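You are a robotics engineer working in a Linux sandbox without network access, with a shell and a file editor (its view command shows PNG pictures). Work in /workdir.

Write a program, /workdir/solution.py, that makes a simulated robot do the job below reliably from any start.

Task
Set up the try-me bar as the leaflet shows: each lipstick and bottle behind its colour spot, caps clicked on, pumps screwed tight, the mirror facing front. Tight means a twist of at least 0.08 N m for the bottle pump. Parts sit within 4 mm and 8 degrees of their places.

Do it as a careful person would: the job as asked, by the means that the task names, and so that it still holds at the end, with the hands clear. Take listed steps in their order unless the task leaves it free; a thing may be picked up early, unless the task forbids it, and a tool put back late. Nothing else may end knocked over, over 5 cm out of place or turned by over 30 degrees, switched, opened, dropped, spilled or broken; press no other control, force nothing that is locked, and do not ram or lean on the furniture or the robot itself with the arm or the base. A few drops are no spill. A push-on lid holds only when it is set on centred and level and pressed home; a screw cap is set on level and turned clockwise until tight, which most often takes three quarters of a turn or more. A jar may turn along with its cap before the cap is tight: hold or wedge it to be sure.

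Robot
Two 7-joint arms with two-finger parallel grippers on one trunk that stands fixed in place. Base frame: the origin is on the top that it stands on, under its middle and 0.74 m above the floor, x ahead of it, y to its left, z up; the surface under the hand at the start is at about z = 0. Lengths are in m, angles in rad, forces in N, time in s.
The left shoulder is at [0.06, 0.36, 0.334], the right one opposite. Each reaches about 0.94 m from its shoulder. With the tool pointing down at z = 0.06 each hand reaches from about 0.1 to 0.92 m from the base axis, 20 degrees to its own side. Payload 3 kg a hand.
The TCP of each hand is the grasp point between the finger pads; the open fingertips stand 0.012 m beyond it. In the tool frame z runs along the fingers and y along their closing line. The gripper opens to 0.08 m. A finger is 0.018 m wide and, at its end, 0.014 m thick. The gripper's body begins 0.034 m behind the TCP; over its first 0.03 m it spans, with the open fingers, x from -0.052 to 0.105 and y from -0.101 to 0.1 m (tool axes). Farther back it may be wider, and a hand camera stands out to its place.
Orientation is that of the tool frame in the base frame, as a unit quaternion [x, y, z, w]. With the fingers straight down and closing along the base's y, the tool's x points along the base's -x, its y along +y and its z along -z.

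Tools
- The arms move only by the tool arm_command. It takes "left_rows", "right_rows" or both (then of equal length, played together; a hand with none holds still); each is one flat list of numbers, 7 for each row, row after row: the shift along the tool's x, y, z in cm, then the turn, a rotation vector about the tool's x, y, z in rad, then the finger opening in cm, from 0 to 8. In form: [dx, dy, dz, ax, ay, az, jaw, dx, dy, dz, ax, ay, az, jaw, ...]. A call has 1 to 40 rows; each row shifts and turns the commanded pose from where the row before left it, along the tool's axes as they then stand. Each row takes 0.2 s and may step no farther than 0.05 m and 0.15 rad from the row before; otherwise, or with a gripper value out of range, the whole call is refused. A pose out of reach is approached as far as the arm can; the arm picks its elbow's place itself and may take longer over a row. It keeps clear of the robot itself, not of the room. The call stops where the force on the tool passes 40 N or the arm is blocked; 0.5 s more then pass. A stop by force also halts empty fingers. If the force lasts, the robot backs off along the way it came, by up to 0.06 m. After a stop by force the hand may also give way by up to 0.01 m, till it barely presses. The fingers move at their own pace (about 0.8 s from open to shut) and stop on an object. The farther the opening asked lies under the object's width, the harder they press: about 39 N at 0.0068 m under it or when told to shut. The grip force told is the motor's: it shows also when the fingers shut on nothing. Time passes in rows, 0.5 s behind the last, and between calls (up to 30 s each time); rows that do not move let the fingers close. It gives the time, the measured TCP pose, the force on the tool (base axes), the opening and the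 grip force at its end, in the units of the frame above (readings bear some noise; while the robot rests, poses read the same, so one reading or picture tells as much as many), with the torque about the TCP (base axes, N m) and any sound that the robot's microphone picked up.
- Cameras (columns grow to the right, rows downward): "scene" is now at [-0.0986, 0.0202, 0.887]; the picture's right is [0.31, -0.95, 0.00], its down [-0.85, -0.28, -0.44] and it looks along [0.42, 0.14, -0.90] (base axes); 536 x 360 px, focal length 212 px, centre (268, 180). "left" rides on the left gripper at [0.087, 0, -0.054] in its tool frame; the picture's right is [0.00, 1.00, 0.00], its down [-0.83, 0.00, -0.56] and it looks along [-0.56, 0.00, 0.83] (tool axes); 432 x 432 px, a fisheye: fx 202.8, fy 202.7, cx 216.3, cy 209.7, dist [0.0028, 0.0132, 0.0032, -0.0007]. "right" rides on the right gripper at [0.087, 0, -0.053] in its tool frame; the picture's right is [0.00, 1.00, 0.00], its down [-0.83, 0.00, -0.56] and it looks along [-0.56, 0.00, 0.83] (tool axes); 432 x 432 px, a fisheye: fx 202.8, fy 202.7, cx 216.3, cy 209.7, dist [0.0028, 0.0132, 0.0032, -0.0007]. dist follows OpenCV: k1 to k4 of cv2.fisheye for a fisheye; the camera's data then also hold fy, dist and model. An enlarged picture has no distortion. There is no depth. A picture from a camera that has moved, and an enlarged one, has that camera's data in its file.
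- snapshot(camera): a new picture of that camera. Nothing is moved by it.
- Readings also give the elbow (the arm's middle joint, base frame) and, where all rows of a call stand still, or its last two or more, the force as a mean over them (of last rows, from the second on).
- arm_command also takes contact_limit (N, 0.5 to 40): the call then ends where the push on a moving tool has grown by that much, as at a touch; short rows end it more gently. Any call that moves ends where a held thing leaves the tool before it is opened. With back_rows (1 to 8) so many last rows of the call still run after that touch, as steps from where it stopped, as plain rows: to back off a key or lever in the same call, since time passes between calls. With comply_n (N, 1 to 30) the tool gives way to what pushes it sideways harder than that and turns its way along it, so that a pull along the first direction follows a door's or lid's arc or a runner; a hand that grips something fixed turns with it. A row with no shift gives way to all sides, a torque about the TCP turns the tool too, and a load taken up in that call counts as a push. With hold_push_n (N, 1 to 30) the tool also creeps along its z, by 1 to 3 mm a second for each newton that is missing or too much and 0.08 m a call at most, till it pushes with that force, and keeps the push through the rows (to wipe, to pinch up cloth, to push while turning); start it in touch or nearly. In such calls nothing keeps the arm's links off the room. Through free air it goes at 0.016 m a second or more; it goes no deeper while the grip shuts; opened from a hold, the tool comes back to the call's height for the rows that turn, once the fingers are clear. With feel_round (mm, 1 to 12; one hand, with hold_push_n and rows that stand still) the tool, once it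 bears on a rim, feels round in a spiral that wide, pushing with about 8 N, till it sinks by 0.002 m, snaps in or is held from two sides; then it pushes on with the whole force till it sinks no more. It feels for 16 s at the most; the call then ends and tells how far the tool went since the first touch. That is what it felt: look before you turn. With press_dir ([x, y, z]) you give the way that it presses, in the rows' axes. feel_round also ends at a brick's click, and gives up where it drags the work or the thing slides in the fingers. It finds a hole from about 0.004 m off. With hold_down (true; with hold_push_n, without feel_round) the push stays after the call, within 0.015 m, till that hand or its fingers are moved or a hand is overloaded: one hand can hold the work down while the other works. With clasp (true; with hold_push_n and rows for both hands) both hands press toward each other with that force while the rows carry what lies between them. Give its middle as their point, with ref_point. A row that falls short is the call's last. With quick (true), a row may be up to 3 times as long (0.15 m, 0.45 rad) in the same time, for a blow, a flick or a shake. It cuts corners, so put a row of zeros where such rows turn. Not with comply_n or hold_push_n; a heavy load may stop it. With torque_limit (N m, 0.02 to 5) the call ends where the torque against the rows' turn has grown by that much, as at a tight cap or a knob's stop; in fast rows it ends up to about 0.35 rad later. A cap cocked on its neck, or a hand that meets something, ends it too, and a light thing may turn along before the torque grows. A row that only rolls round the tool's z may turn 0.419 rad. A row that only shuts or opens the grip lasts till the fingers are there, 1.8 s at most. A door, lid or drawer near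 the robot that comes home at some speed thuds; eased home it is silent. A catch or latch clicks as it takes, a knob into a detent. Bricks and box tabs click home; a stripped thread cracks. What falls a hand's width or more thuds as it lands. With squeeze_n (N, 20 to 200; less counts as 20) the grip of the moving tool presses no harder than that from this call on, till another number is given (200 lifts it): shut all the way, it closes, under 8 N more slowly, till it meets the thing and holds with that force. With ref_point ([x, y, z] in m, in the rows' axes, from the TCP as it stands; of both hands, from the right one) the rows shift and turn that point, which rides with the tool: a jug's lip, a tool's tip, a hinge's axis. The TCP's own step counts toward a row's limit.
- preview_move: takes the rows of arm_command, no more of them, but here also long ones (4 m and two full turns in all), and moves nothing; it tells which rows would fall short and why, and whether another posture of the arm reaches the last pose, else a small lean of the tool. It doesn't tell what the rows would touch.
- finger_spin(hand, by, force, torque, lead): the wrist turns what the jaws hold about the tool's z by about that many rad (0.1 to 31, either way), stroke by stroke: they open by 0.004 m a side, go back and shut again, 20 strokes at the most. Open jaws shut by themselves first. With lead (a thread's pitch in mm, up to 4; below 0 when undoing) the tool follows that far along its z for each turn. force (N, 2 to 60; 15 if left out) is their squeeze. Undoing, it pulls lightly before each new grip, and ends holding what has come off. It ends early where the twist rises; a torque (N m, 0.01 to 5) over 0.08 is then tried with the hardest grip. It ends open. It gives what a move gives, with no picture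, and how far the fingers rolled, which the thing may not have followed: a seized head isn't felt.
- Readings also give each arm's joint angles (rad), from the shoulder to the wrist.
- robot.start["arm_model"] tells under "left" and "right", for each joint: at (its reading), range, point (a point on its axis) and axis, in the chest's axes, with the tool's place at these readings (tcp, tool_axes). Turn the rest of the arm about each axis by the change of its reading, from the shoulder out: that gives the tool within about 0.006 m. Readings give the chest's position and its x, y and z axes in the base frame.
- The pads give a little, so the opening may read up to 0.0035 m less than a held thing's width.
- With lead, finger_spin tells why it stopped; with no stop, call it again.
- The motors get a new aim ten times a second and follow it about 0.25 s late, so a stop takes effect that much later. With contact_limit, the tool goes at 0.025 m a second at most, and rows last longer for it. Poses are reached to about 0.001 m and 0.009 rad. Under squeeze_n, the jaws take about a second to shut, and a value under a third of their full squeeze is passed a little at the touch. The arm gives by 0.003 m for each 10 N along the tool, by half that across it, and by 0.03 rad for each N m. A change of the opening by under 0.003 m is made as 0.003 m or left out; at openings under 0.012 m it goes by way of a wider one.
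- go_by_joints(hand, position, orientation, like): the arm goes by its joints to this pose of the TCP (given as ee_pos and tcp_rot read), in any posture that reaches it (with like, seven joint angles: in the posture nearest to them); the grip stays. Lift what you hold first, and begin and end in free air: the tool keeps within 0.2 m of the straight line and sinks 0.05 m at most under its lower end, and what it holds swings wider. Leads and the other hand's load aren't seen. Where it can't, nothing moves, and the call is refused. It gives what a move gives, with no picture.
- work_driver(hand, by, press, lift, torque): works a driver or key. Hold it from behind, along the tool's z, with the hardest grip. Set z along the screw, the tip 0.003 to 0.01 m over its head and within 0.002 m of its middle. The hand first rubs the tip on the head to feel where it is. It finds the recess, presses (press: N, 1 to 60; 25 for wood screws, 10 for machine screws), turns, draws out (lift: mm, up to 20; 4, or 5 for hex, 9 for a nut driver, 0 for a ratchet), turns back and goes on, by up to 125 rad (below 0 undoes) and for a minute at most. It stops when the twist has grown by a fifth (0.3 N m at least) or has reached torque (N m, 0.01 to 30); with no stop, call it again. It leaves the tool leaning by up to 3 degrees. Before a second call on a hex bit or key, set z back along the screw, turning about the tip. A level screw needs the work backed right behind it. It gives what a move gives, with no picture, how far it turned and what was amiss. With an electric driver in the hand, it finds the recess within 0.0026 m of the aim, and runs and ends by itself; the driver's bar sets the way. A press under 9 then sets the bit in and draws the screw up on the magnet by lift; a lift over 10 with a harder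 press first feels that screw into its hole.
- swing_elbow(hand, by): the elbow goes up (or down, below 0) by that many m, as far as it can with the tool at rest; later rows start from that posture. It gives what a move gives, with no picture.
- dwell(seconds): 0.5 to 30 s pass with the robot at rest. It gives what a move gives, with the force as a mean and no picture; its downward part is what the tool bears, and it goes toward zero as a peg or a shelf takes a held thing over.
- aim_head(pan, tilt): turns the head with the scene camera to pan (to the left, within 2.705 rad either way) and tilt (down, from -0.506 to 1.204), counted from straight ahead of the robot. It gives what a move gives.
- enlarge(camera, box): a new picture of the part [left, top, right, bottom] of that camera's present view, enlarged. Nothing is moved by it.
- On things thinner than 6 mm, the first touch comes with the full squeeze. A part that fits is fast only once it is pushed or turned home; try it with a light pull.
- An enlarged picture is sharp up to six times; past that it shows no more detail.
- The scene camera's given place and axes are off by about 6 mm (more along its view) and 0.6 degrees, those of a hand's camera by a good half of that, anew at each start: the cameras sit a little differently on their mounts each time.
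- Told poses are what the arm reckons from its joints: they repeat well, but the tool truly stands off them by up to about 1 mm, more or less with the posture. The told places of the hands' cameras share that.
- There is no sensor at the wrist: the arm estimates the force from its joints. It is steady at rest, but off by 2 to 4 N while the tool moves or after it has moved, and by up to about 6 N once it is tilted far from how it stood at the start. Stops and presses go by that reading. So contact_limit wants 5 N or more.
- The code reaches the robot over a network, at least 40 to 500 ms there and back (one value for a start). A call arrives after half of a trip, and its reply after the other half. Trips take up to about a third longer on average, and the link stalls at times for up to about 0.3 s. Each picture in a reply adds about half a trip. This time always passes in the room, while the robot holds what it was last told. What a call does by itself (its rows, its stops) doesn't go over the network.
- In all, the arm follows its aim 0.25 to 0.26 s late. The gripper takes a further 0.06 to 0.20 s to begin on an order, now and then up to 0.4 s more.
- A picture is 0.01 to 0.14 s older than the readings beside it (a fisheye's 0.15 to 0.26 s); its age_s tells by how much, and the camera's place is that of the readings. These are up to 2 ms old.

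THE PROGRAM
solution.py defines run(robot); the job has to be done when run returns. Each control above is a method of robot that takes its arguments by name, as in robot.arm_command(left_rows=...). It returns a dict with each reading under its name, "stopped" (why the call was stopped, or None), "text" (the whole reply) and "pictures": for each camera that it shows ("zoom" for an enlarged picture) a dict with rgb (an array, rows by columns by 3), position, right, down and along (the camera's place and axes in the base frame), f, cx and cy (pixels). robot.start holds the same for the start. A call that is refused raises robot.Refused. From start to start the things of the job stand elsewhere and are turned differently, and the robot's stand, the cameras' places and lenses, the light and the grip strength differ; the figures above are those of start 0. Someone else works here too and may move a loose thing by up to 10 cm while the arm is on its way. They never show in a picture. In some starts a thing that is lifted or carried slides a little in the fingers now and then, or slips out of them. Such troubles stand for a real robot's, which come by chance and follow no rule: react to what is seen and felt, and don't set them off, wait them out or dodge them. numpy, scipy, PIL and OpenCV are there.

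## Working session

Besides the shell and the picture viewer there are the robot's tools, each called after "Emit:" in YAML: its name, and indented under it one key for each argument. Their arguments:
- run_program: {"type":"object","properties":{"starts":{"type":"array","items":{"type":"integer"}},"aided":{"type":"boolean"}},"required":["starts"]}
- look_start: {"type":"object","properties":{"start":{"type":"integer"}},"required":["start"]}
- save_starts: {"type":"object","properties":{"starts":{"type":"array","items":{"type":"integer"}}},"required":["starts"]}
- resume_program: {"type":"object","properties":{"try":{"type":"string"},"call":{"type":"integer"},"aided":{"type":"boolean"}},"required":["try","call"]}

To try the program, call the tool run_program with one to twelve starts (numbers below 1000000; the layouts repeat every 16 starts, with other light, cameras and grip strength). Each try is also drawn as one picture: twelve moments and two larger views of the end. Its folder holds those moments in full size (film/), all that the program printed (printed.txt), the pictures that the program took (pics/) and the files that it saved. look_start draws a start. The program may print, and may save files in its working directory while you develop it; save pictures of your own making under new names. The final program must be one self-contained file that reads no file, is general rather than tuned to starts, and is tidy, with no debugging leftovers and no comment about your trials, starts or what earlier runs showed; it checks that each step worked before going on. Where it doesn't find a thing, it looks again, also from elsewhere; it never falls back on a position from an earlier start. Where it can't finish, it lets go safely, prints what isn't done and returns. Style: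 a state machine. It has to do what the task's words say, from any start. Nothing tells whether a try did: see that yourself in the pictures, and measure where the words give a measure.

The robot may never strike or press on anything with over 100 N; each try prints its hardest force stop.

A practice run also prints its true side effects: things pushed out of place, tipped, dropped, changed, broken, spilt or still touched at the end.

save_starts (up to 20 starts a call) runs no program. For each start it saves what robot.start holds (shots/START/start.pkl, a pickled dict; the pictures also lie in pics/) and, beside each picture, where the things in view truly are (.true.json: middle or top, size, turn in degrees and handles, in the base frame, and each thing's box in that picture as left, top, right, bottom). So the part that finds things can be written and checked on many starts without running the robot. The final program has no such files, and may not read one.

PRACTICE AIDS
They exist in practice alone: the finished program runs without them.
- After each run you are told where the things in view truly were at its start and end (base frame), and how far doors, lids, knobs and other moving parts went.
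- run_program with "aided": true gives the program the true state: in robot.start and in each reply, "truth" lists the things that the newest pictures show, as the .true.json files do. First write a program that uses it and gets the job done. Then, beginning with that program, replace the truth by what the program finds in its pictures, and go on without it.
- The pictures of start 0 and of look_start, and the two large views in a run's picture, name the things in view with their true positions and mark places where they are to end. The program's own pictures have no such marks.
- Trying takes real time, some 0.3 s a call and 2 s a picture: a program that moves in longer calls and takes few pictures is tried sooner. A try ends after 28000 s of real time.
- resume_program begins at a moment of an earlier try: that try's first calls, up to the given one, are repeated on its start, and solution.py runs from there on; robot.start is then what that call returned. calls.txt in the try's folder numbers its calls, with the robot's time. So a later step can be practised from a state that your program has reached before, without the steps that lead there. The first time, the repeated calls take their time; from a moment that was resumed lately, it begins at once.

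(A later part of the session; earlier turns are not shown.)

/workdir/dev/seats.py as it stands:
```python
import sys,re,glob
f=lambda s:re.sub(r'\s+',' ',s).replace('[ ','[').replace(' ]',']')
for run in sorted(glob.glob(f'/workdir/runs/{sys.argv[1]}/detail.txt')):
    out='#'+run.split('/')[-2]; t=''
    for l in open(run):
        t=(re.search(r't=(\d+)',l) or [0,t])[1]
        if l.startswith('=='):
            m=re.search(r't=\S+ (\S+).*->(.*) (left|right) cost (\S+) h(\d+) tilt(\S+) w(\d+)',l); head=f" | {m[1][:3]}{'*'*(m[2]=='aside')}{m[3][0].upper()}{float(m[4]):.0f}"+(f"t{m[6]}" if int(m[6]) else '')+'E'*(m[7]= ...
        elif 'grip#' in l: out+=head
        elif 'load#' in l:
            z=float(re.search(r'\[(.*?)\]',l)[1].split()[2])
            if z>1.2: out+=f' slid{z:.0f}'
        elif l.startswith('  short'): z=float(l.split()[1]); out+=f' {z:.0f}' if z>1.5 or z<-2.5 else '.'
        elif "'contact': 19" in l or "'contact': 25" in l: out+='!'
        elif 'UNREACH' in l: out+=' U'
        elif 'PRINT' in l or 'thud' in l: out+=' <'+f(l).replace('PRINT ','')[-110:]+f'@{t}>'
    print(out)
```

View /workdir/runs/024_start35/film.png

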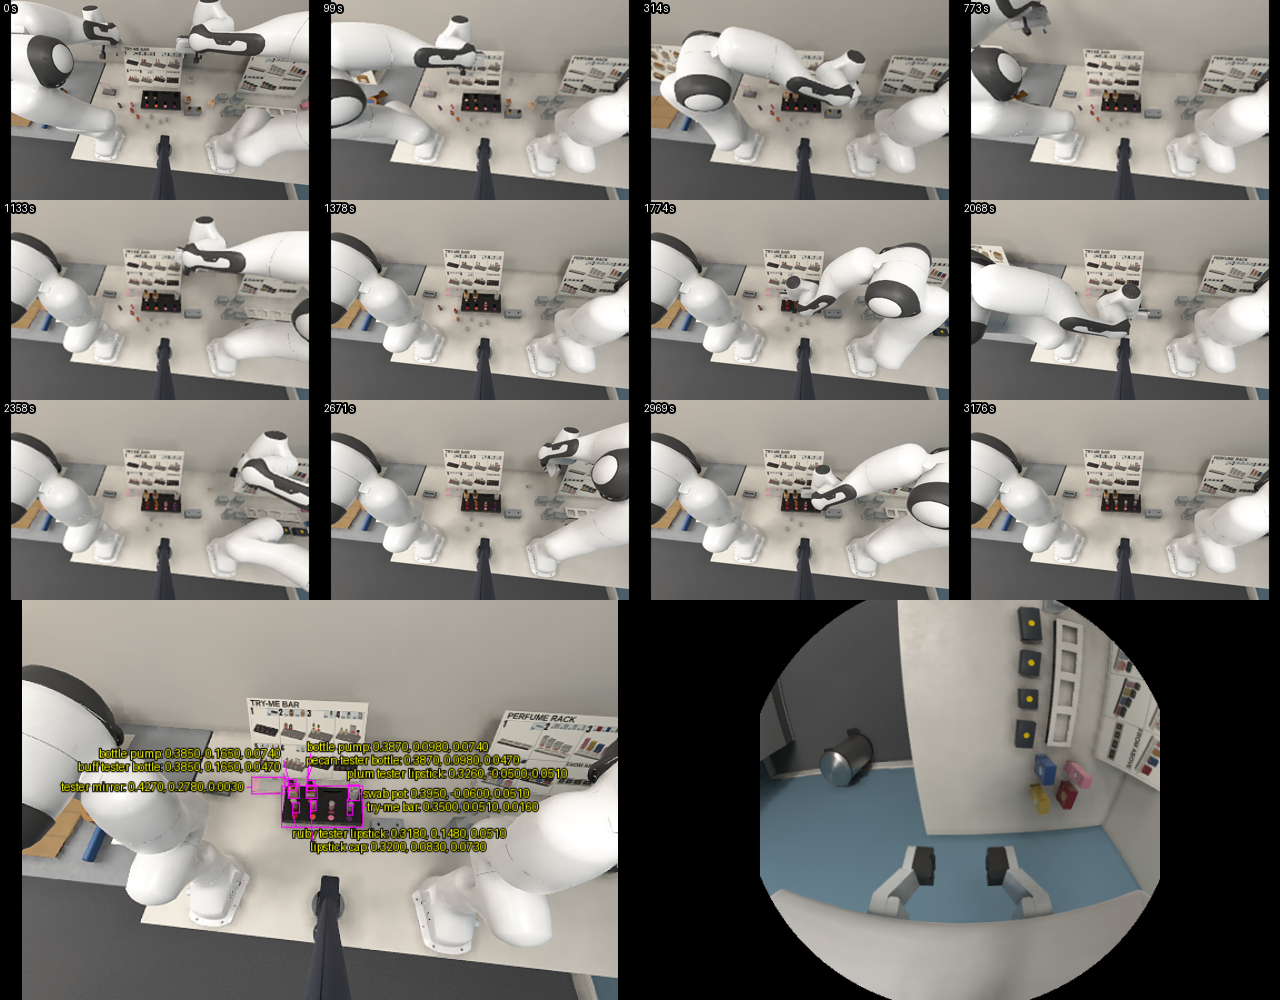

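```bash
cd /workdir; grep -c UNREACH runs/021*/detail.txt | tr '\n' ' '; echo; python3 dev/seats.py "024_start3[349]" | cut -c1-700; grep -n -B4 -A8 "UNREACHABLE left \[ 0.52" runs/024_start39/detail.txt | cut -c1-220; diff <(sed -n '/def prepare/,/def approach/p' dev/old/p7_job.py) <(sed -n '/def prepare/,/def approach/p' src/p7_job.py); sed -n '/^def strain/,/^def side\|^@func/p' dev/old/p6_plan.py
```

```text
runs/021_start0/detail.txt:4 runs/021_start10/detail.txt:2 runs/021_start11/detail.txt:4 runs/021_start12/detail.txt:0 runs/021_start13/detail.txt:14 runs/021_start14/detail.txt:0 runs/021_start15/detail.txt:4 runs/021_start3/detail.txt:6 runs/021_start5/detail.txt:4 runs/021_start6/detail.txt:0 runs/021_start7/detail.txt:10 runs/021_start9/detail.txt:10 
#024_start33 | pecR4. | buf*R17t36. | bufL3. | pumL9. | pumL9. | swaR0. | mirL6t-12 <carry: the left hand has lost what it held @603> <choose: the mirror is not in sight, or not in reach @691> <choose: the mirror is not in sight, or not in reach @860> <choose: the mirror is not in sight, or not in reach @953> | petL8. | rubR15t24. U U U U U U | corL16t24 3 | plu*L18t36. | pluL6. | capL8.! | capL7. | capL8. | capR9. <Not done: pump of the buff bottle, pump of the pecan bottle, mirror @1697>
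#024_start34 | pecR0. | swa*R15. | bufR16t24. | pumL9 <DROP pump row 4 bot.pum[325. -125. 27.]/118 @432> <carry: lost @432> | pumL60t-74. | pumL28t-50. U U U U | pumL9. | swaR0. | mirL3. | petL1. U U U U | rubR13t24 <DROP ruby lipstick row 2 @1190> <carry: lost @1190> | rubL12t12. U U U U | pluR15. | corR11t-12. | capR8 15. | capL8. | capL7 < t=1741.9 l {} p=[306.7 15.6 139.] F=[0.0, -1.9, 1.2] o=26.7/0.1 ['heard: thud'] @1741> <DROP cap row 5 lip.cap[235. 60. 11.]/90 @1746> <carry: lost @1746> U U | capR74t-58 15. | capR10 < t=2067.0 r {} p=[221.3 113.8 138.6] F=[2.5, -0.9, -0.8] o=26.6/0.2 ['heard: thud'] @2067> <DROP cap row 5 @2071> <carry: lost @2071> | capL9t12. <Not done: pump of the 
#024_start39 | pecR1 <DROP pecan bottle row 1 @215> <carry: lost @215> | pecR1. | bufR12t12. | pumL10. U U | pumL15t-12 <DROP pump row 10 bot.pum[337. -181. 46.]/93 @566> <carry: lost @566> | pumR35t-50. | swaR6t-12. | mirL4. | pluR4. | rubL4t-12. | corL12t12 <DROP coral lipstick row 2 @1089> <carry: lost @1089> | corL13t12. | cap*L19 < t=1276.6 l {} p=[340.3 227.8 124.3] F=[0.0, -2.9, 1.5] o=26.1/0.0 ['heard: thud'] @1276> <DROP cap row 8 @1280> <carry: lost @1280> | pet*L22t24. | petL6. | capR7. | capL7. | capL8. | capR9t12. <Not done: pump of the buff bottle, pump of the pecan bottle @1742>
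55-  close#60 reach share 0.74 [ 0.8 -0.4  0. ][-0. -0. -0.]
56-    t=518.8 l {'contact': 6} p=[406.4  76.4  91.2] F=[0.0, -1.6, 0.4] o=34.7/0.2  
57-== t=525.6 pump->pump of the pecan bottle left cost 14.3 h18 tilt12 w25 at [ 307. -385.] cpu 2.7
58-  PREVIEW left hand would fall short: row 11, 12, 13, 14, 15, 16 (row 11: the arm would meet the other arm; short by 0.059 m and 0.0 rad; another posture of the arm reaches the last pose)
59:  UNREACHABLE left [ 0.52 -0.74  1.47] rows 24
60-  PREVIEW left hand would fall short: row 11, 12, 13 (row 11: the arm would meet the other arm; short by 0.059 m and 0.0 rad; another posture of the arm reaches the last pose)
61-  UNREACHABLE left [ 0.74 -1.25 -2.28] rows 13
62-== t=534.8 pump->pump of the pecan bottle left cost 15.1 h18 tilt-12 w25 at [ 307. -385.] cpu 3.0
63-  close#62 reach share 0.85 [ 1.2 -0.7 -0.3][0. 0. 0.]
64-    t=556.3 l {'contact': 6} p=[ 307.1 -384.3   73.5] F=[0.2, -2.2, 1.3] o=34.7/0.1  
65-    t=559.1 l {'squeeze': 200} p=[ 307.2 -384.3   73.7] F=[0.3, -2.4, 1.0] o=24.8/31.8  
66-  grip#63 [0.4 0.  0.1][-0.  0. -0.]
67-    t=566.7 r {'seconds': 3} p=[  45.7 -839.8  449.8] F=[1.3, 0.0, 3.7] o=45.9/0.0  
11c11
<         arm.doubts.append((ends[-1] if arm.reaches(there) else ends[0], np.inf))
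---
>         arm.doubts.append((ends[-1] if arm.reaches(there) else ends[0], OUT_OF_REACH))
def strain(arm, T):
    """A cost for the pose T that grows towards the arm's limits; infinite beyond them."""
    (distance, bearing, twist), lean = arm.posture(T), lean_of(T @ DOWN)
    outward = np.arcsin(T[0, 2] * np.cos(bearing) + T[1, 2] * np.sin(bearing))
    nearest = max(WRIST_NEAREST - 0.088 * (1 - np.cos(outward)), 0.11 + 0.55 * outward)
    spare = min(distance - nearest, (WRIST_FARTHEST - distance) / 5, (WRIST_TWIST - abs(twist)) / 10)
    if spare < 0 or lean > 62 * DEG or abs(T[2, 1]) > 0.3:
        return np.inf
    doubt = sum(cost for D, cost in arm.doubts if gap(D, T) < 20 * MM and norm(turn_of(inverse(D) @ T)) < 0.3)
    return 1.5 * np.exp(-spare / 0.025) + 6 * max(-arm.sign * bearing - 1, 0) + doubt


@functools.lru_cache
```

```bash
cd /workdir; grep -o "wall [0-9.]*" runs/024_start35/detail.txt | head -1; awk '/== t=2668/{f=1} /== t=2758/{f=0} f' runs/024_start35/detail.txt | cut -c1-170 | head -12; echo; awk '/== t=1711/{f=1} /PRINT approach/{f=0} f' runs/024_start36/detail.txt | cut -c1-150; echo;  awk '/== t=2272/{f=1} /PRINT inspect/{f=0} f' runs/024_start36/detail.txt | cut -c1-150; echo;  awk '/== t=330/{f=1} /== t=509/{f=0} f' runs/024_start36/detail.txt | cut -c1-150; echo; awk '/== t=965/{f=1} /PRINT reach/{f=0} f' runs/024_start42/detail.txt | grep -v "TRUE\|close#" | cut -c1-150
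```

```text
wall 0.686
== t=2668.0 cap->aside right cost 41.4 h32 tilt58 w20 at [ 533. -299.] cpu 7.2 FALLEN 90 lean 32/58 to [ 528. -244.    0.]
    t=2685.0 r {} p=[ 538.7 -369.9  449.7] F=[1.3, 2.1, 1.3] o=0.0/29.0  ['hardest press of base, trunk or arm so far: 220 N']
    t=2686.5 r {} p=[ 528.9 -254.9  449.3] F=[-0.1, 0.3, 2.1] o=0.0/27.9  ['hardest press of base, trunk or arm so far: 220 N']
    t=2692.3 r {} p=[ 541.7 -330.   280.3] F=[0.8, 2.0, 2.2] o=30.0/0.1  ['hardest press of base, trunk or arm so far: 220 N']
    t=2695.4 r {} p=[ 541.3 -330.3   63.1] F=[-1.0, 2.7, 2.5] o=30.0/0.1  ['hardest press of base, trunk or arm so far: 220 N']
  close#281 reach share 0.80 [-1.2  0.4  0.7][ 0.8 -0.   1.2]
    t=2697.0 r {} p=[ 540.4 -329.3   63.5] F=[-0.2, 2.2, 3.0] o=30.0/0.0  ['hardest press of base, trunk or arm so far: 220 N']
    t=2697.9 r {} p=[ 542.1 -328.3   63.1] F=[-0.1, 2.0, 2.1] o=30.0/0.0  ['hardest press of base, trunk or arm so far: 220 N']
    t=2703.3 r {'contact': 6} p=[ 541.6 -327.5   17.5] F=[0.7, 2.3, 3.2] o=30.0/0.1  ['hardest press of base, trunk or arm so far: 220 N']
    t=2704.5 r {} p=[ 541.6 -327.3   17.7] F=[0.8, 2.2, 3.2] o=30.0/0.0  ['hardest press of base, trunk or arm so far: 220 N']
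    t=2705.5 r {} p=[ 542.4 -328.3   18.3] F=[1.0, 1.7, 3.0] o=30.0/0.0  ['hardest press of base, trunk or arm so far: 220 N']
    t=2707.5 r {'squeeze': 25} p=[ 542.2 -328.4   18. ] F=[0.7, 2.3, 3.2] o=20.3/21.4  ['hardest press of base, trunk or arm so far: 220 N']

== t=1711.8 mirror->bed left cost 71.9 h34 tilt74 w70 at [437. 291.] cpu 10.4 FALLEN 100 lean 7/16 to [478. 586.   3.]
  close#171 reach share 0.55 [ 1.8  0.1 -0.3][-0.  -1.2  0. ]
    t=1768.4 l {'contact': 6} p=[472.1 298.3  33.9] F=[-1.2, -1.7, 0.1] o=79.9/0.0  
    t=1772.6 l {'squeeze': 200} p=[473.3 298.3  33.1] F=[-0.7, -1.7, 1.4] o=68.9/41.8  
  grip#172 [0.1 0.8 0.4][-0.  0.  0.]
      true-nominal (cam,y,up) [-1.1  0.4 -0.5] tilt 90 nominal tilt 89.9
  load#173 [ 0.3 -0.2 -0.2][ 0.2 -0.5 -0.6]
    t=1787.2 l {'contact': 6} p=[478.8 552.5  31.8] F=[-2.7, -1.5, -1.8] o=68.9/42.3  
    t=1791.4 l {'contact': 6} p=[479.1 552.8  16.9] F=[-1.4, -0.8, -0.9] o=68.9/42.1 TOUCH 
  short 1.2
    t=1792.8 l {'squeeze': 200} p=[478.6 552.4  16.9] F=[-0.7, -0.7, -0.5] o=79.9/0.1  
  round#174+4 mirror lead [477 524   3] like 0.70 at [479.1 524.4   3.2] lean 90 axis [-0.01 -1.   -0.  ] cpu 5
  TRUE tes.mir[479. 526.   3.]/90
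== t=1816.1 mirror->rest left cost 38.0 h98 tilt-42 w70 at [480. 586.] cpu 0.7 FALLEN 90 lean 48/42 to [427. 272.   4.]
  close#179 reach share 0.87 [-3.3 -0.8  0.3][-0.1  1.5  0.1]
    t=1846.8 l {'contact': 6} p=[477.  487.7  14.5] F=[-2.3, -2.8, -0.4] o=79.9/0.1 stopped in row 23 (left hand): the force on the tool passed its li
    t=1854.2 l {'squeeze': 200} p=[479.3 487.4  14.9] F=[3.0, -3.3, 10.2] o=69.1/41.9  
  grip#180 [0.2 0.  0.8][ 0. -0. -0.]
      true-nominal (cam,y,up) [ 0.9  0.9 -0.9] tilt 2 nominal tilt 0.5
  load#181 [ 0.  -0.2 -0.1][-0.5  0.2 -0.5]
  bar#182 share 0.80 [-1.3 -0.5  1.2][-0.1  0.  -0.2]
    t=1873.1 l {'contact': 6} p=[438.5 275.3 104.5] F=[-1.1, -3.0, -0.4] o=69.1/41.8 TOUCH 
  short 1.8
    t=1874.5 l {'squeeze': 200} p=[438.5 275.3 104.5] F=[-1.3, -3.2, -0.7] o=79.9/0.1  
  close#183 inspect share 0.84 [-20.8  -2.7  18.3][0.5 6.7 0.6]
== t=1876.1 mirror->mirror left cost 6.6 h110 tilt12 w6 at [417. 274.] cpu 1.2

== t=2272.0 ruby lipstick->aside left cost 44.1 h31 tilt58 w20 at [338. 284.] cpu 1.5 FALLEN 90 lean 32/58 to [478. 524.   0.]
  close#230 reach share 0.85 [ 0.5 -0.5 -0.3][-0.5  0.  -0.7]
    t=2309.3 l {'contact': 6} p=[348.8 312.2  18.1] F=[-1.7, -1.4, -2.3] o=29.0/0.1  
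    t=2315.9 l {'squeeze': 200} p=[349.9 312.5  18. ] F=[-1.4, -1.6, -2.9] o=19.3/42.1  
  grip#231 [-1.6  0.2  0.8][0. 0. 0.]
      true-nominal (cam,y,up) [-0.4 -0.2 -0.6] tilt 1 nominal tilt 0.1
  load#232 [-9.2 -0.3  5.8][ 0.  0. -0.]
    t=2331.1 l {'contact': 6} p=[475.5 531.   60.3] F=[-0.7, -1.4, -4.0] o=19.3/41.5  
    t=2339.4 l {'contact': 6} p=[475.2 531.8  39.5] F=[-1.2, -2.0, -4.2] o=19.3/42.2  
  short -4.1
    t=2340.8 l {'squeeze': 200} p=[475.2 531.8  39.6] F=[-1.1, -1.9, -3.9] o=29.3/0.1  
  close#233 inspect share 0.34 LOST

== t=330.0 pecan bottle->roll right cost 11.0 h31 tilt-77 w36 at [ 431. -218.] cpu 0.7 FALLEN 90 lean 0/0 to [ 418. -178.   18.]
  close#46 roll share 0.66 [-0.5 -0.6  0. ][ 0.   0.  -0.9]
    t=381.1 r {'contact': 6} p=[ 453.3 -186.    48.3] F=[-1.2, 0.0, 3.7] o=0.0/29.3 TOUCH 
  short 0.1
    t=384.6 r {'contact': 15} p=[ 441.2 -146.5   33.2] F=[-1.2, -1.0, 1.2] o=0.0/29.6  
  round#47+4 pecan bottle lead [ 453 -167   18] like 0.48 at [ 464.4 -204.7   18.3] lean 90 axis [0.96 0.3  0.01] cpu 9
  TRUE pec.bot[ 465. -204.   18.]/90
== t=421.9 pecan bottle->roll right cost 8.9 h31 tilt-77 w36 at [ 430. -216.] cpu 0.4 FALLEN 90 lean 0/0 to [ 417. -176.   18.]
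  close#52 roll share 0.67 [-0.4  0.  -0. ][ 0.   0.  -0.8]
    t=468.1 r {'contact': 6} p=[ 452.4 -182.7   48.3] F=[-0.8, 0.3, 3.5] o=0.0/29.4 TOUCH 
  short -0.2
    t=471.7 r {'contact': 15} p=[ 439.8 -143.4   32.9] F=[-1.4, -0.4, 2.6] o=0.0/29.4  
  round#53+4 pecan bottle lead [ 451 -164   18] like 0.48 at [ 463.8 -201.5   18.3] lean 90 axis [0.95 0.3  0.01] cpu 9
  TRUE pec.bot[ 464. -201.   18.]/90

== t=965.2 petal lipstick->roll right cost 5.8 h18 tilt-1 w20 at [323. 230.] cpu 5.3 FALLEN 90 lean 0/0 to [317. 252.  10.]
    t=1012.8 r {'contact': 6} p=[302.5 239.9  33.6] F=[1.1, -0.1, 0.6] o=0.0/31.8 TOUCH 
    t=1014.6 r {'contact': 9} p=[302.7 239.6  33.6] F=[0.5, 1.0, -0.3] o=0.0/31.4 TOUCH 
  short 2.3
    t=1018.4 r {'contact': 15} p=[297.1 261.8  25. ] F=[-1.0, 0.5, 0.7] o=0.0/31.9  
  round#91+4 petal lipstick lead [282 243   9] like 0.72 at [288.5 218.4   9.9] lean 90 axis [-0.97 -0.22 -0.  ] cpu 6
== t=1037.4 petal lipstick->roll right cost 5.9 h18 tilt-2 w20 at [323. 226.] cpu 5.3 FALLEN 90 lean 0/0 to [318. 248.  10.]
    t=1081.4 r {'contact': 6} p=[302.8 236.5  33.6] F=[-0.2, 1.4, 0.1] o=0.0/31.1 TOUCH 
    t=1083.2 r {'contact': 9} p=[302.3 236.3  33.6] F=[1.0, 1.0, 0.3] o=0.0/31.6 TOUCH 
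  short 2.2
    t=1087.0 r {'contact': 15} p=[297.  258.2  24.3] F=[0.4, 0.6, -0.6] o=0.0/31.8  
  round#97+4 petal lipstick lead [283 240   9] like 0.75 at [289.1 216.4   9.9] lean 90 axis [-0.98 -0.2  -0.01] cpu 6
== t=1105.8 petal lipstick->roll right cost 8.0 h18 tilt-3 w20 at [324. 224.] cpu 5.1 FALLEN 90 lean 0/0 to [319. 246.  10.]
    t=1153.6 r {'contact': 6} p=[303.3 234.7  33.6] F=[-0.4, 1.8, 0.4] o=0.0/31.3 TOUCH 
    t=1155.5 r {'contact': 9} p=[303.7 234.5  33.6] F=[-1.3, 1.6, 0.7] o=0.0/31.9 TOUCH 
  short 2.0
    t=1159.3 r {'contact': 15} p=[298.5 255.7  24.8] F=[0.8, -0.2, 1.5] o=0.0/32.0  
  round#103+4 petal lipstick lead [284 238   9] like 0.69 at [289.2 218.4   9.8] lean 90 axis [-0.99 -0.17 -0.  ] cpu 7
== t=1178.5 petal lipstick->roll right cost 6.9 h18 tilt10 w20 at [324. 224.] cpu 5.4 FALLEN 90 lean 0/0 to [320. 247.  10.]
    t=1233.2 r {'contact': 6} p=[304.6 237.6  33.6] F=[-0.4, -0.2, 1.6] o=0.0/31.7 TOUCH 
    t=1235.1 r {'contact': 9} p=[304.8 236.6  33.5] F=[-0.7, -0.3, -0.4] o=0.0/32.1 TOUCH 
  short 2.0
    t=1238.9 r {'contact': 15} p=[300.6 258.3  24.3] F=[-0.5, 0.7, -0.8] o=0.0/31.6  
  round#109+4 petal lipstick lead [285 240   9] like 0.74 at [286.3 232.2   9.7] lean 90 axis [-1.   -0.07 -0.01] cpu 5
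== t=1257.1 petal lipstick->bed left cost 68.4 h31 tilt74 w20 at [322. 235.] cpu 6.5 FALLEN 90 lean 16/16 to [577. 530.  10.]
    t=1308.4 l {'contact': 6} p=[289.9 232.1  21. ] F=[2.2, -1.7, 2.9] o=30.0/0.2 TOUCH 
    t=1310.0 l {'contact': 9} p=[289.9 232.2  20.8] F=[3.1, -0.9, 3.5] o=30.0/0.1 TOUCH 
```

```bash
cd /workdir; ls; wc -l src/*.py; ls dev; ls runs 2>/dev/null | tail -30
```

```text
dev
mont.py
pics
runs
shots
solution.py
src
start0
v
  196 src/p1_geom.py
  252 src/p2_view.py
  223 src/p3_arm.py
  103 src/p4_things.py
  363 src/p5_find.py
  257 src/p6_plan.py
  529 src/p7_job.py
 1923 total
base0.py
build.sh
c1.py
c2.py
c3.py
c4.py
c5.py
c6.py
c7.py
c8.py
c9.py
cal0.py
cal1.pkl
cal1.py
cal2.py
cal3.py
cal4.py
cal5.py
cal6.py
cases
cases.py
cl.py
crop.py
cs.py
data.py
dbg.py
dep.py
dims.py
dims2.py
drop1.py
drop2.py
e1.py
e2.py
e3.py
ed.py
ed1.py
ed2.py
ed3.py
exp1.py
exp2.py
exp3.py
f1.py
f2.py
f3.py
f4.py
f5.py
f6.py
f7.py
f8.py
fall.py
fall2.py
falls.py
fplan.py
held.py
insp.py
kin.py
lay.py
log.py
old
pl.py
plan1.py
pres.py
rel.py
seats.py
show.py
sim.py
slide.py
sub.py
t1.py
tiles.py
util.py
watch.py
021_start12
021_start13
021_start14
021_start15
021_start3
021_start5
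021_start6
021_start7
021_start9
022_start16
022_start17
022_start18
022_start19
022_start20
022_start24
022_start25
022_start30
023_start16
024_start32
024_start33
024_start34
024_start35
024_start36
024_start37
024_start38
024_start39
024_start40
024_start41
024_start42
024_start43
```

```bash
cd /workdir; cat src/p1*.py src/p2*.py
```

```text
"""Sets up the try-me bar: bottles, pumps, swab pot and mirror, lipsticks, caps.

Lengths are in metres, angles in radians, poses are 4x4 matrices in the base frame.
"""
import copy
import enum
import functools
import itertools
from dataclasses import dataclass, replace

import cv2
import numpy as np
from scipy import ndimage
from scipy.optimize import least_squares, linear_sum_assignment
from scipy.spatial.transform import Rotation

MM = 1e-3
DEG = np.pi / 180


# ---------------------------------------------------------------- poses

def pose(position=(0, 0, 0), turn=(0, 0, 0)):
    """The pose with this position and this rotation vector."""
    T = np.eye(4)
    T[:3, :3] = Rotation.from_rotvec(np.array(turn, float)).as_matrix()
    T[:3, 3] = position
    return T


def upright(x=0.0, y=0.0, z=0.0, yaw=0.0):
    return pose((x, y, z), (0, 0, yaw))


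def raised(T, by):
    return upright(z=by) @ T


def inverse(T):
    return np.linalg.inv(T)


def apply(T, points):
    return np.asarray(points) @ T[:3, :3].T + T[:3, 3]


def turn_of(T):
    return Rotation.from_matrix(T[:3, :3]).as_rotvec()


def yaw_of(T):
    return np.arctan2(T[1, 0], T[0, 0])


def lean_of(T):
    return np.arccos(np.clip(T[2, 2], -1, 1))


def norm(v):
    return np.sqrt(np.einsum("...i,...i", v, v))


def unit(v):
    return v / np.maximum(norm(v), 1e-12)[..., None]


def wrapped(angle, period=2 * np.pi):
    return (angle + period / 2) % period - period / 2


def gap(A, B):
    """The level distance between two poses."""
    return norm(A[:2, 3] - B[:2, 3])


# ---------------------------------------------------------------- shapes

def corners_of(low, high):
    return np.array(list(itertools.product(*zip(low, high))))


def line(a, b, step):
    """Points and tangents along a straight edge."""
    a, b = np.array(a, float), np.array(b, float)
    n = int(np.clip(norm(b - a) / step, 5, 24))
    share = (np.arange(n)[:, None] + 1) / (n + 1)
    return a + share * (b - a), np.tile(unit(b - a), (n, 1))


def circle(x, y, z, radius, step):
    """Points and tangents along a level circle."""
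    a = np.linspace(0, 2 * np.pi, max(12, int(2 * np.pi * radius / step)), endpoint=False)
    return (np.c_[x + radius * np.cos(a), y + radius * np.sin(a), z + 0 * a],
            np.c_[-np.sin(a), np.cos(a), 0 * a])


class Block:
    """A box with level faces; its sizes are given in mm."""

    def __init__(self, width, depth, low, high, x=0, y=0):
        self.middle = np.array([x, y, (low + high) / 2]) * MM
        self.half = np.array([width, depth, high - low]) * MM / 2

    def distance(self, points):
        q = np.abs(points - self.middle) - self.half
        return norm(np.maximum(q, 0)) + np.minimum(q.max(-1), 0)

    def edges(self, eye, step):
        signs = [np.array(s) for s in itertools.product((-1, 1), repeat=3)]
        return [line(self.middle + a * self.half, self.middle + b * self.half, step)
                for a, b in itertools.combinations(signs, 2)
                if (a != b).sum() == 1 and (self.half[2] > 0 or a[2] == b[2] == 1)]

    def skin(self, step):
        ticks = [np.linspace(-half, half, int(2 * half / step) + 2) for half in self.half]
        faces = [np.meshgrid(*(t[[0, -1]] if k == axis else t for k, t in enumerate(ticks))) for axis in range(3)]
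        return self.middle + np.concatenate([np.stack(face, -1).reshape(-1, 3) for face in faces])


class Round(Block):
    """An upright cylinder; its sizes are given in mm."""

    def __init__(self, diameter, low, high, x=0, y=0):
        super().__init__(diameter, diameter, low, high, x, y)

    def distance(self, points):
        p = points - self.middle
        q = np.stack([norm(p[..., :2]), np.abs(p[..., 2])], -1) - self.half[1:]
        return norm(np.maximum(q, 0)) + np.minimum(q.max(-1), 0)

    def edges(self, eye, step):
        (x, y, z), (radius, _, half) = self.middle, self.half
        edges = [circle(x, y, level, radius, step) for level in {z - half, z + half}]
        away = np.hypot(eye[0] - x, eye[1] - y)
        if half > 0 and away > 1.2 * radius:
            for side in (-1, 1):
                a = np.arctan2(eye[1] - y, eye[0] - x) + side * np.arccos(radius / away)
                u, v = x + radius * np.cos(a), y + radius * np.sin(a)
                edges.append(line((u, v, z - half), (u, v, z + half), step))
        return edges

    def skin(self, step):
        p = super().skin(step) - self.middle
        return self.middle + np.c_[unit(p[:, :2]) * np.abs(p[:, :2]).max(1)[:, None], p[:, 2]]


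class Shape:
    """Solids with sharp edges, flat marks on them, and soft solids that only take up room.

    The origin is in the middle of the foot; period is the turn after which it looks the same (0: round).
    One that wobbles stands in a slot, where it may lean a little about its x axis.
    """

    def __init__(self, solids, marks=(), soft=(), period=2 * np.pi, step=1.5 * MM, wobbles=False):
        self.drawn = [*solids, *marks]
        self.solids = [*solids, *soft]
        self.period, self.step, self.wobbles = period, step, wobbles
        self.low = np.min([s.middle - s.half for s in self.solids], 0)
        self.high = np.max([s.middle + s.half for s in self.solids], 0)
        self.middle = (self.low + self.high) / 2
        self.corners = corners_of(self.low, self.high)

    def distance(self, points):
        return np.min([s.distance(points) for s in self.solids], 0)

    def shows_yaw(self, T):
        return self.period > 0 or np.sin(lean_of(T)) > 0.5

    def around(self, T, margin):
        """The corners of a box that holds the shape in the pose T, with a margin."""
        return apply(T, corners_of(self.low - margin, self.high + margin))

    @functools.lru_cache
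    def skin(self, step):
        """Points all over its surface, about step apart."""
        return np.concatenate([s.skin(step) for s in self.solids])

    def hides(self, eye, points):
        """Which of the points the shape hides from the eye (all in its own frame)."""
        way = eye - points
        with np.errstate(divide="ignore", invalid="ignore"):
            a, b = (self.low - points) / way, (self.high - points) / way
        enter, leave = np.minimum(a, b).max(1).clip(0, 1), np.maximum(a, b).min(1).clip(0, 1)
        hidden = leave > enter
        if hidden.any():
            share = enter[hidden, None] + (leave - enter)[hidden, None] * np.linspace(0, 1, 24) ** 1.5
            rays = points[hidden, None] + share[..., None] * way[hidden, None]
            hidden[hidden] = (self.distance(rays) < -0.05 * MM).any(1)
        return hidden

    def edges(self, eye):
        """Points and tangents of the edges that show from the eye."""
        pieces = [piece for s in self.drawn for piece in s.edges(eye, self.step)]
        points, tangents = (np.concatenate(part) for part in zip(*pieces))
        shown = ~self.hides(eye, points)
        return points[shown], tangents[shown]


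# ---------------------------------------------------------------- pictures

FAINT_EDGE = 0.012
FINE = (1.2, 0.8, 0.6)


def sample(image, pixels):
    """The image's values at these (column, row) places, interpolated."""
    flat = np.float32(pixels).reshape(-1, 2)
    grid = np.pad(flat, ((0, 512 - len(flat) % 512), (0, 0))).reshape(-1, 512, 2)
    values = cv2.remap(image, grid, None, cv2.INTER_LINEAR, borderMode=cv2.BORDER_REPLICATE)
    return values.reshape(grid.size // 2, -1)[:len(flat)].reshape(pixels.shape[:-1] + image.shape[2:])


def blurred(image, sigma):
    return cv2.GaussianBlur(np.float32(image), (0, 0), sigma)


def disc(radius):
    return cv2.getStructuringElement(cv2.MORPH_ELLIPSE, (2 * int(radius) + 1,) * 2)


def stitched(pictures):
    """One picture from enlarged pictures that a camera took from one place."""
    f = min(picture["f"] for picture in pictures)
    spans = [(np.array([(0, 0), p["rgb"].shape[1::-1]]) - (p["cx"], p["cy"])) * f / p["f"] for p in pictures]
    low, high = np.min(spans, (0, 1)), np.max(spans, (0, 1))
    total = 0
    for picture, span in zip(pictures, spans):
        scale, rgb = f / picture["f"], picture["rgb"]
        weight = np.outer(*(np.bartlett(n + 2)[1:-1] for n in rgb.shape[:2]))[..., None] ** 2
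        warp = np.c_[scale * np.eye(2), span[0] - low + (scale - 1) / 2]
        total += cv2.warpAffine(np.dstack([rgb * weight, weight]), warp, np.int32(high - low))
    nearest = ndimage.distance_transform_edt(total[..., 3] == 0, return_distances=False, return_indices=True)
    total = total[tuple(nearest)]
    return dict(pictures[0], rgb=total[..., :3] / total[..., 3:], f=f, cx=-low[0], cy=-low[1])


class View:
    """An enlarged picture. mend corrects its camera's told pose; white is the table's colour in it.

    screens lists the shapes, with their poses, that may hide something from it.
    """

    def __init__(self, picture, mend, white):
        self.told = np.eye(4)
        axes = np.array([picture["right"], picture["down"], picture["along"]]).T
        self.told[:3, :3] = Rotation.from_matrix(axes).as_matrix()
        self.told[:3, 3] = picture["position"]
        self.camera, self.white = self.told @ mend, white
        self.f = picture["f"]
        self.centre = np.array([picture["cx"], picture["cy"]]) - 0.5
        self.rgb = blurred(picture["rgb"], 0.8)
        self.tone = np.log(self.rgb + 25)
        self.detail = blurred(norm(blurred(self.tone, 1.0) - blurred(self.tone, 2.5)), 2)
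        self.size = np.array(self.rgb.shape[1::-1])
        self.screens, self.grains = [], {}

    @property
    def eye(self):
        return self.camera[:3, 3]

    def behind(self, screens):
        """The same view with more screens."""
        view = copy.copy(self)
        view.screens = [*self.screens, *screens]
        return view

    def project(self, points):
        q = (points - self.eye) @ self.camera[:3, :3]
        return q[..., :2] / np.maximum(q[..., 2:], 1e-4) * self.f + self.centre

    def on_level(self, pixels, z):
        """Where the rays through these pixels meet the level z."""
        flat = (pixels - self.centre) / self.f
        rays = np.concatenate([flat, np.ones_like(flat[..., :1])], -1) @ self.camera[:3, :3].T
        return self.eye + rays * (z - self.eye[2]) / np.minimum(rays[..., 2:], -1e-4)

    def frames(self, points):
        pixels = self.project(points)
        return ((pixels > 3) & (pixels < self.size - 4)).all(-1)

    def shows(self, points):
        shown = self.frames(points)
        for shape, T in self.screens:
            back = inverse(T)
            shown[shown] = ~shape.hides(apply(back, self.eye), apply(back, points[shown]))
        return shown

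    def pixel(self, point):
        """The size of a pixel at this point."""
        return max((point - self.eye) @ self.camera[:3, 2], 0.01) / self.f

    def colours(self, points):
        """The hue in degrees and the depth of the colour seen at these points."""
        red, green, blue = np.moveaxis(np.log(sample(self.rgb, self.project(points)) / self.white + 0.1), -1, 0)
        a, b = red - green, (red + green - 2 * blue) / np.sqrt(3)
        return np.degrees(np.arctan2(b, a)), np.hypot(a, b)

    def grain(self, sigma):
        """For each pixel, twice the angle of the edge's normal, as a vector that is long at clear edges."""
        sigma = max(round(2 * sigma) / 2, 0.7)
        if sigma not in self.grains:
            soft = blurred(self.tone, sigma) * np.float32(np.hypot(sigma, 1.2) / 10)
            gx, gy = cv2.Sobel(soft, cv2.CV_32F, 1, 0), cv2.Sobel(soft, cv2.CV_32F, 0, 1)
            xx, xy, yy = (np.einsum("ijk,ijk->ij", *pair) for pair in ((gx, gx), (gx, gy), (gy, gy)))
            self.grains[sigma] = np.dstack([xx - yy, 2 * xy]) / (xx + yy + (3 * FAINT_EDGE) ** 2)[..., None] ** 0.85
        return self.grains[sigma]

    def strange(self):
        """Two masks: where the table should show past the screens, and where something else shows there."""
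        pixels = np.dstack(np.meshgrid(*(np.arange(2, n - 2, 5) for n in self.size)))
        table = cv2.erode(cv2.resize(np.uint8(self.shows(self.on_level(pixels, 0))), self.size), disc(7))
        busy = np.uint8(self.detail > 0.011 + np.percentile(self.detail, 30))
        regions, _ = ndimage.label(cv2.morphologyEx(busy, cv2.MORPH_CLOSE, disc(5)) == 0)
        enclosed = np.uint8((regions == 0) | (np.bincount(regions.ravel())[regions] < 4000))
        return np.float32(np.dstack([table, table * cv2.erode(enclosed, disc(2))]))

    def unexplained(self):
        """A mask of the pixels in which none of the screens shows."""
        mask = np.ones(self.size[::-1], np.float32)
        for shape, T in self.screens:
            for solid in shape.solids:
                points = apply(T, solid.skin(10 * MM))
                pixels = self.project(points[(points - self.eye) @ self.camera[:3, 2] > 10 * MM])
                if len(pixels):
                    cv2.fillConvexPoly(mask, cv2.convexHull(np.int32(pixels)), 0)
        return cv2.erode(mask, disc(3))

    def outline(self, shape, T):
        """The shape's visible edge points (own frame), their pixels and their normals there."""
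        points, tangents = shape.edges(apply(inverse(T), self.eye))
        shown = self.shows(apply(T, points))
        points, tangents = points[shown], tangents[shown]
        pixels = self.project(apply(T, points))
        along = self.project(apply(T, points + 0.1 * MM * tangents)) - pixels
        long = norm(along) * self.pixel(T[:3, 3]) > 0.02 * MM
        return points[long], pixels[long], unit(along[long])[:, ::-1] * (1, -1)

    def edges_near(self, pixels, normals, reach):
        """For each pixel, the offset along its normal to the likeliest edge, and that edge's strength."""
        offsets = np.arange(-reach - 1.5, reach + 1.6, 0.5)
        across = pixels[:, None] + offsets[:, None] * normals[:, None]
        aside = normals[:, None, ::-1] * (1, -1)
        profile = np.mean([sample(self.tone, across + k * aside) for k in (-2, -1, 0, 1, 2)], 0)
        slope, offsets = norm(profile[:, 2:] - profile[:, :-2]), offsets[2:-2]
        before, here, after = slope[:, :-2], slope[:, 1:-1], slope[:, 2:]
        peaks = here * ((here >= before) & (here >= after))
        best = (np.sqrt(peaks) * np.exp(-(offsets / reach) ** 2)).argmax(1)
        before, here, after, strength = (a[np.arange(len(best)), best] for a in (before, here, after, peaks))
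        finer = 0.25 * (after - before) / np.maximum(2 * here - before - after, 1e-6)
        return offsets[best] + finer.clip(-0.25, 0.25), strength


def fit_edges(views, shape, T, free=None, reaches=(2, *FINE), axes=None):
    """Moves the shape till its edges lie on the pictures' edges, and returns its pose.

    free marks the shifts and turns that may change, in the frame axes; if these are left out, the
    shape moves as on a table. reaches are the search widths in mm.
    """
    if free is None:
        free = (1, 1, 0, shape.wobbles, 0, shape.shows_yaw(T))
    nudges = np.diag([0.1 * MM] * 3 + [0.003] * 3)[np.flatnonzero(free)]

    def moved(by):
        frame = upright(*apply(T, shape.middle), yaw_of(T)) if axes is None else axes
        return frame @ pose(by[:3], by[3:]) @ inverse(frame) @ T

    for reach in reaches:
        rows, nudged = [], [moved(nudge) for nudge in nudges]
        for view in views:
            points, pixels, normals = view.outline(shape, T)
            if len(points) >= 10:
                width = max(reach * MM / view.pixel(apply(T, points.mean(0))), 2.0)
                offsets, strength = view.edges_near(pixels, normals, width)
                slopes = [((view.project(apply(N, points)) - pixels) * normals).sum(1) for N in nudged]
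                rows.append(np.column_stack([strength, offsets / width, *(s / width for s in slopes)]))
        if not rows:
            break
        rows = np.concatenate(rows)
        strength, offsets, slopes = rows[:, 0], rows[:, 1], rows[:, 2:]
        trust = strength ** 2 / (strength ** 2 + (2 * FAINT_EDGE) ** 2)
        step = np.zeros(len(nudges))
        for spread in (0.7, 0.5, 0.3, 0.3):
            weights = trust / (1 + ((offsets - slopes @ step) / spread) ** 2) ** 2
            step = np.linalg.solve(slopes.T * weights @ slopes + 1e-3 * np.eye(len(nudges)),
                                   slopes.T * weights @ offsets)
        T = moved(step @ nudges)
    return T


def outline_share(views, shape, T):
    """The share of the shape's outline that lies on edges which run the same way."""
    met = [np.zeros(10)]
    for view in views:
        points, pixels, normals = view.outline(shape, T)
        if len(points) >= 10:
            near = max(0.5 * MM / view.pixel(apply(T, points.mean(0))), 1.0)
            offsets, strength = view.edges_near(pixels, normals, 2 * near)
            nx, ny = normals.T
            grain = unit(sample(view.grain(0), pixels + offsets[:, None] * normals))
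            alike = (grain * np.c_[nx * nx - ny * ny, 2 * nx * ny]).sum(1) > 0.7
            met.append(alike & (strength > FAINT_EDGE) & (np.abs(offsets) < near))
    return np.concatenate(met).mean()


def edge_scores(views, shape, T, shifts, blur):
    """For each shift of the pose T, how well the shape's outline meets edges."""
    scores = np.zeros(len(shifts))
    for view in views:
        points, _, normals = view.outline(shape, T)
        if len(points) >= 10:
            nx, ny = normals.T
            met = sample(view.grain(blur / view.pixel(T[:3, 3])), view.project(apply(T, points) + shifts[:, None]))
            scores += (met[..., 0] * (nx * nx - ny * ny) + met[..., 1] * (2 * nx * ny)).clip(0).mean(1)
    return scores


def search_edges(views, shape, guesses, shifts, blur):
    """Of all guessed poses, each moved by all shifts, the one whose outline meets the most edges."""
    scores = np.array([edge_scores(views, shape, T, shifts, blur) for T in guesses])
    guess, shift = np.unravel_index(scores.argmax(), scores.shape)
    return pose(shifts[shift]) @ guesses[guess]


def spread_over(reach, step, u=(1, 0, 0), v=(0, 1, 0)):
    """A grid of shifts along the directions u and v."""
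    ticks = np.arange(-round(reach / step), round(reach / step) + 1) * step
    return (ticks[:, None, None] * np.asarray(u) + ticks[None, :, None] * np.asarray(v)).reshape(-1, 3)


def fit_resting(views, shape, T, reach, turns=(0,)):
    """The pose of a thing that rests within reach of the pose T, turned by about one of the turns."""
    step, middle = np.clip(reach / 8, 0.8 * MM, 4 * MM), pose(apply(T, shape.middle))
    guesses = [middle @ upright(yaw=turn) @ inverse(middle) @ T for turn in (turns if shape.shows_yaw(T) else [0])]
    if shape.wobbles:
        guesses = [guess @ pose(turn=(lean * DEG, 0, 0)) for guess in guesses for lean in np.arange(-6, 7, 1.5)]
    T = search_edges(views, shape, guesses, spread_over(reach, step), step / 2)
    return fit_edges(views, shape, T, reaches=(max(2, step / MM), 1.6, 1.0, 0.6))


def fit_held(view, shape, T):
    """The pose of a thing that hung in the pose T before the camera, and may have slid down since."""
    axes = upright(yaw=yaw_of(view.camera))
    T = fit_edges([view], shape, T, (1, 0, 0, 0, 0, 0), (1.5, 1), axes)
    kept = fit_edges([view], shape, T, (1, 1, 0, shape.wobbles, 0, shape.wobbles), FINE)
    slid = search_edges([view], shape, [T], np.outer(np.arange(-32, 3), (0, 0, 0.5 * MM)), 0.3 * MM)
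    slid, free = (fit_edges([view], shape, slid, (1, away, 1, 0, 0, 0), FINE, axes) for away in (0, 1))
    lower = T[2, 3] - max(slid[2, 3], free[2, 3]) > 1.5 * MM
    return slid if lower and outline_share([view], shape, slid) > outline_share([view], shape, kept) else kept
```

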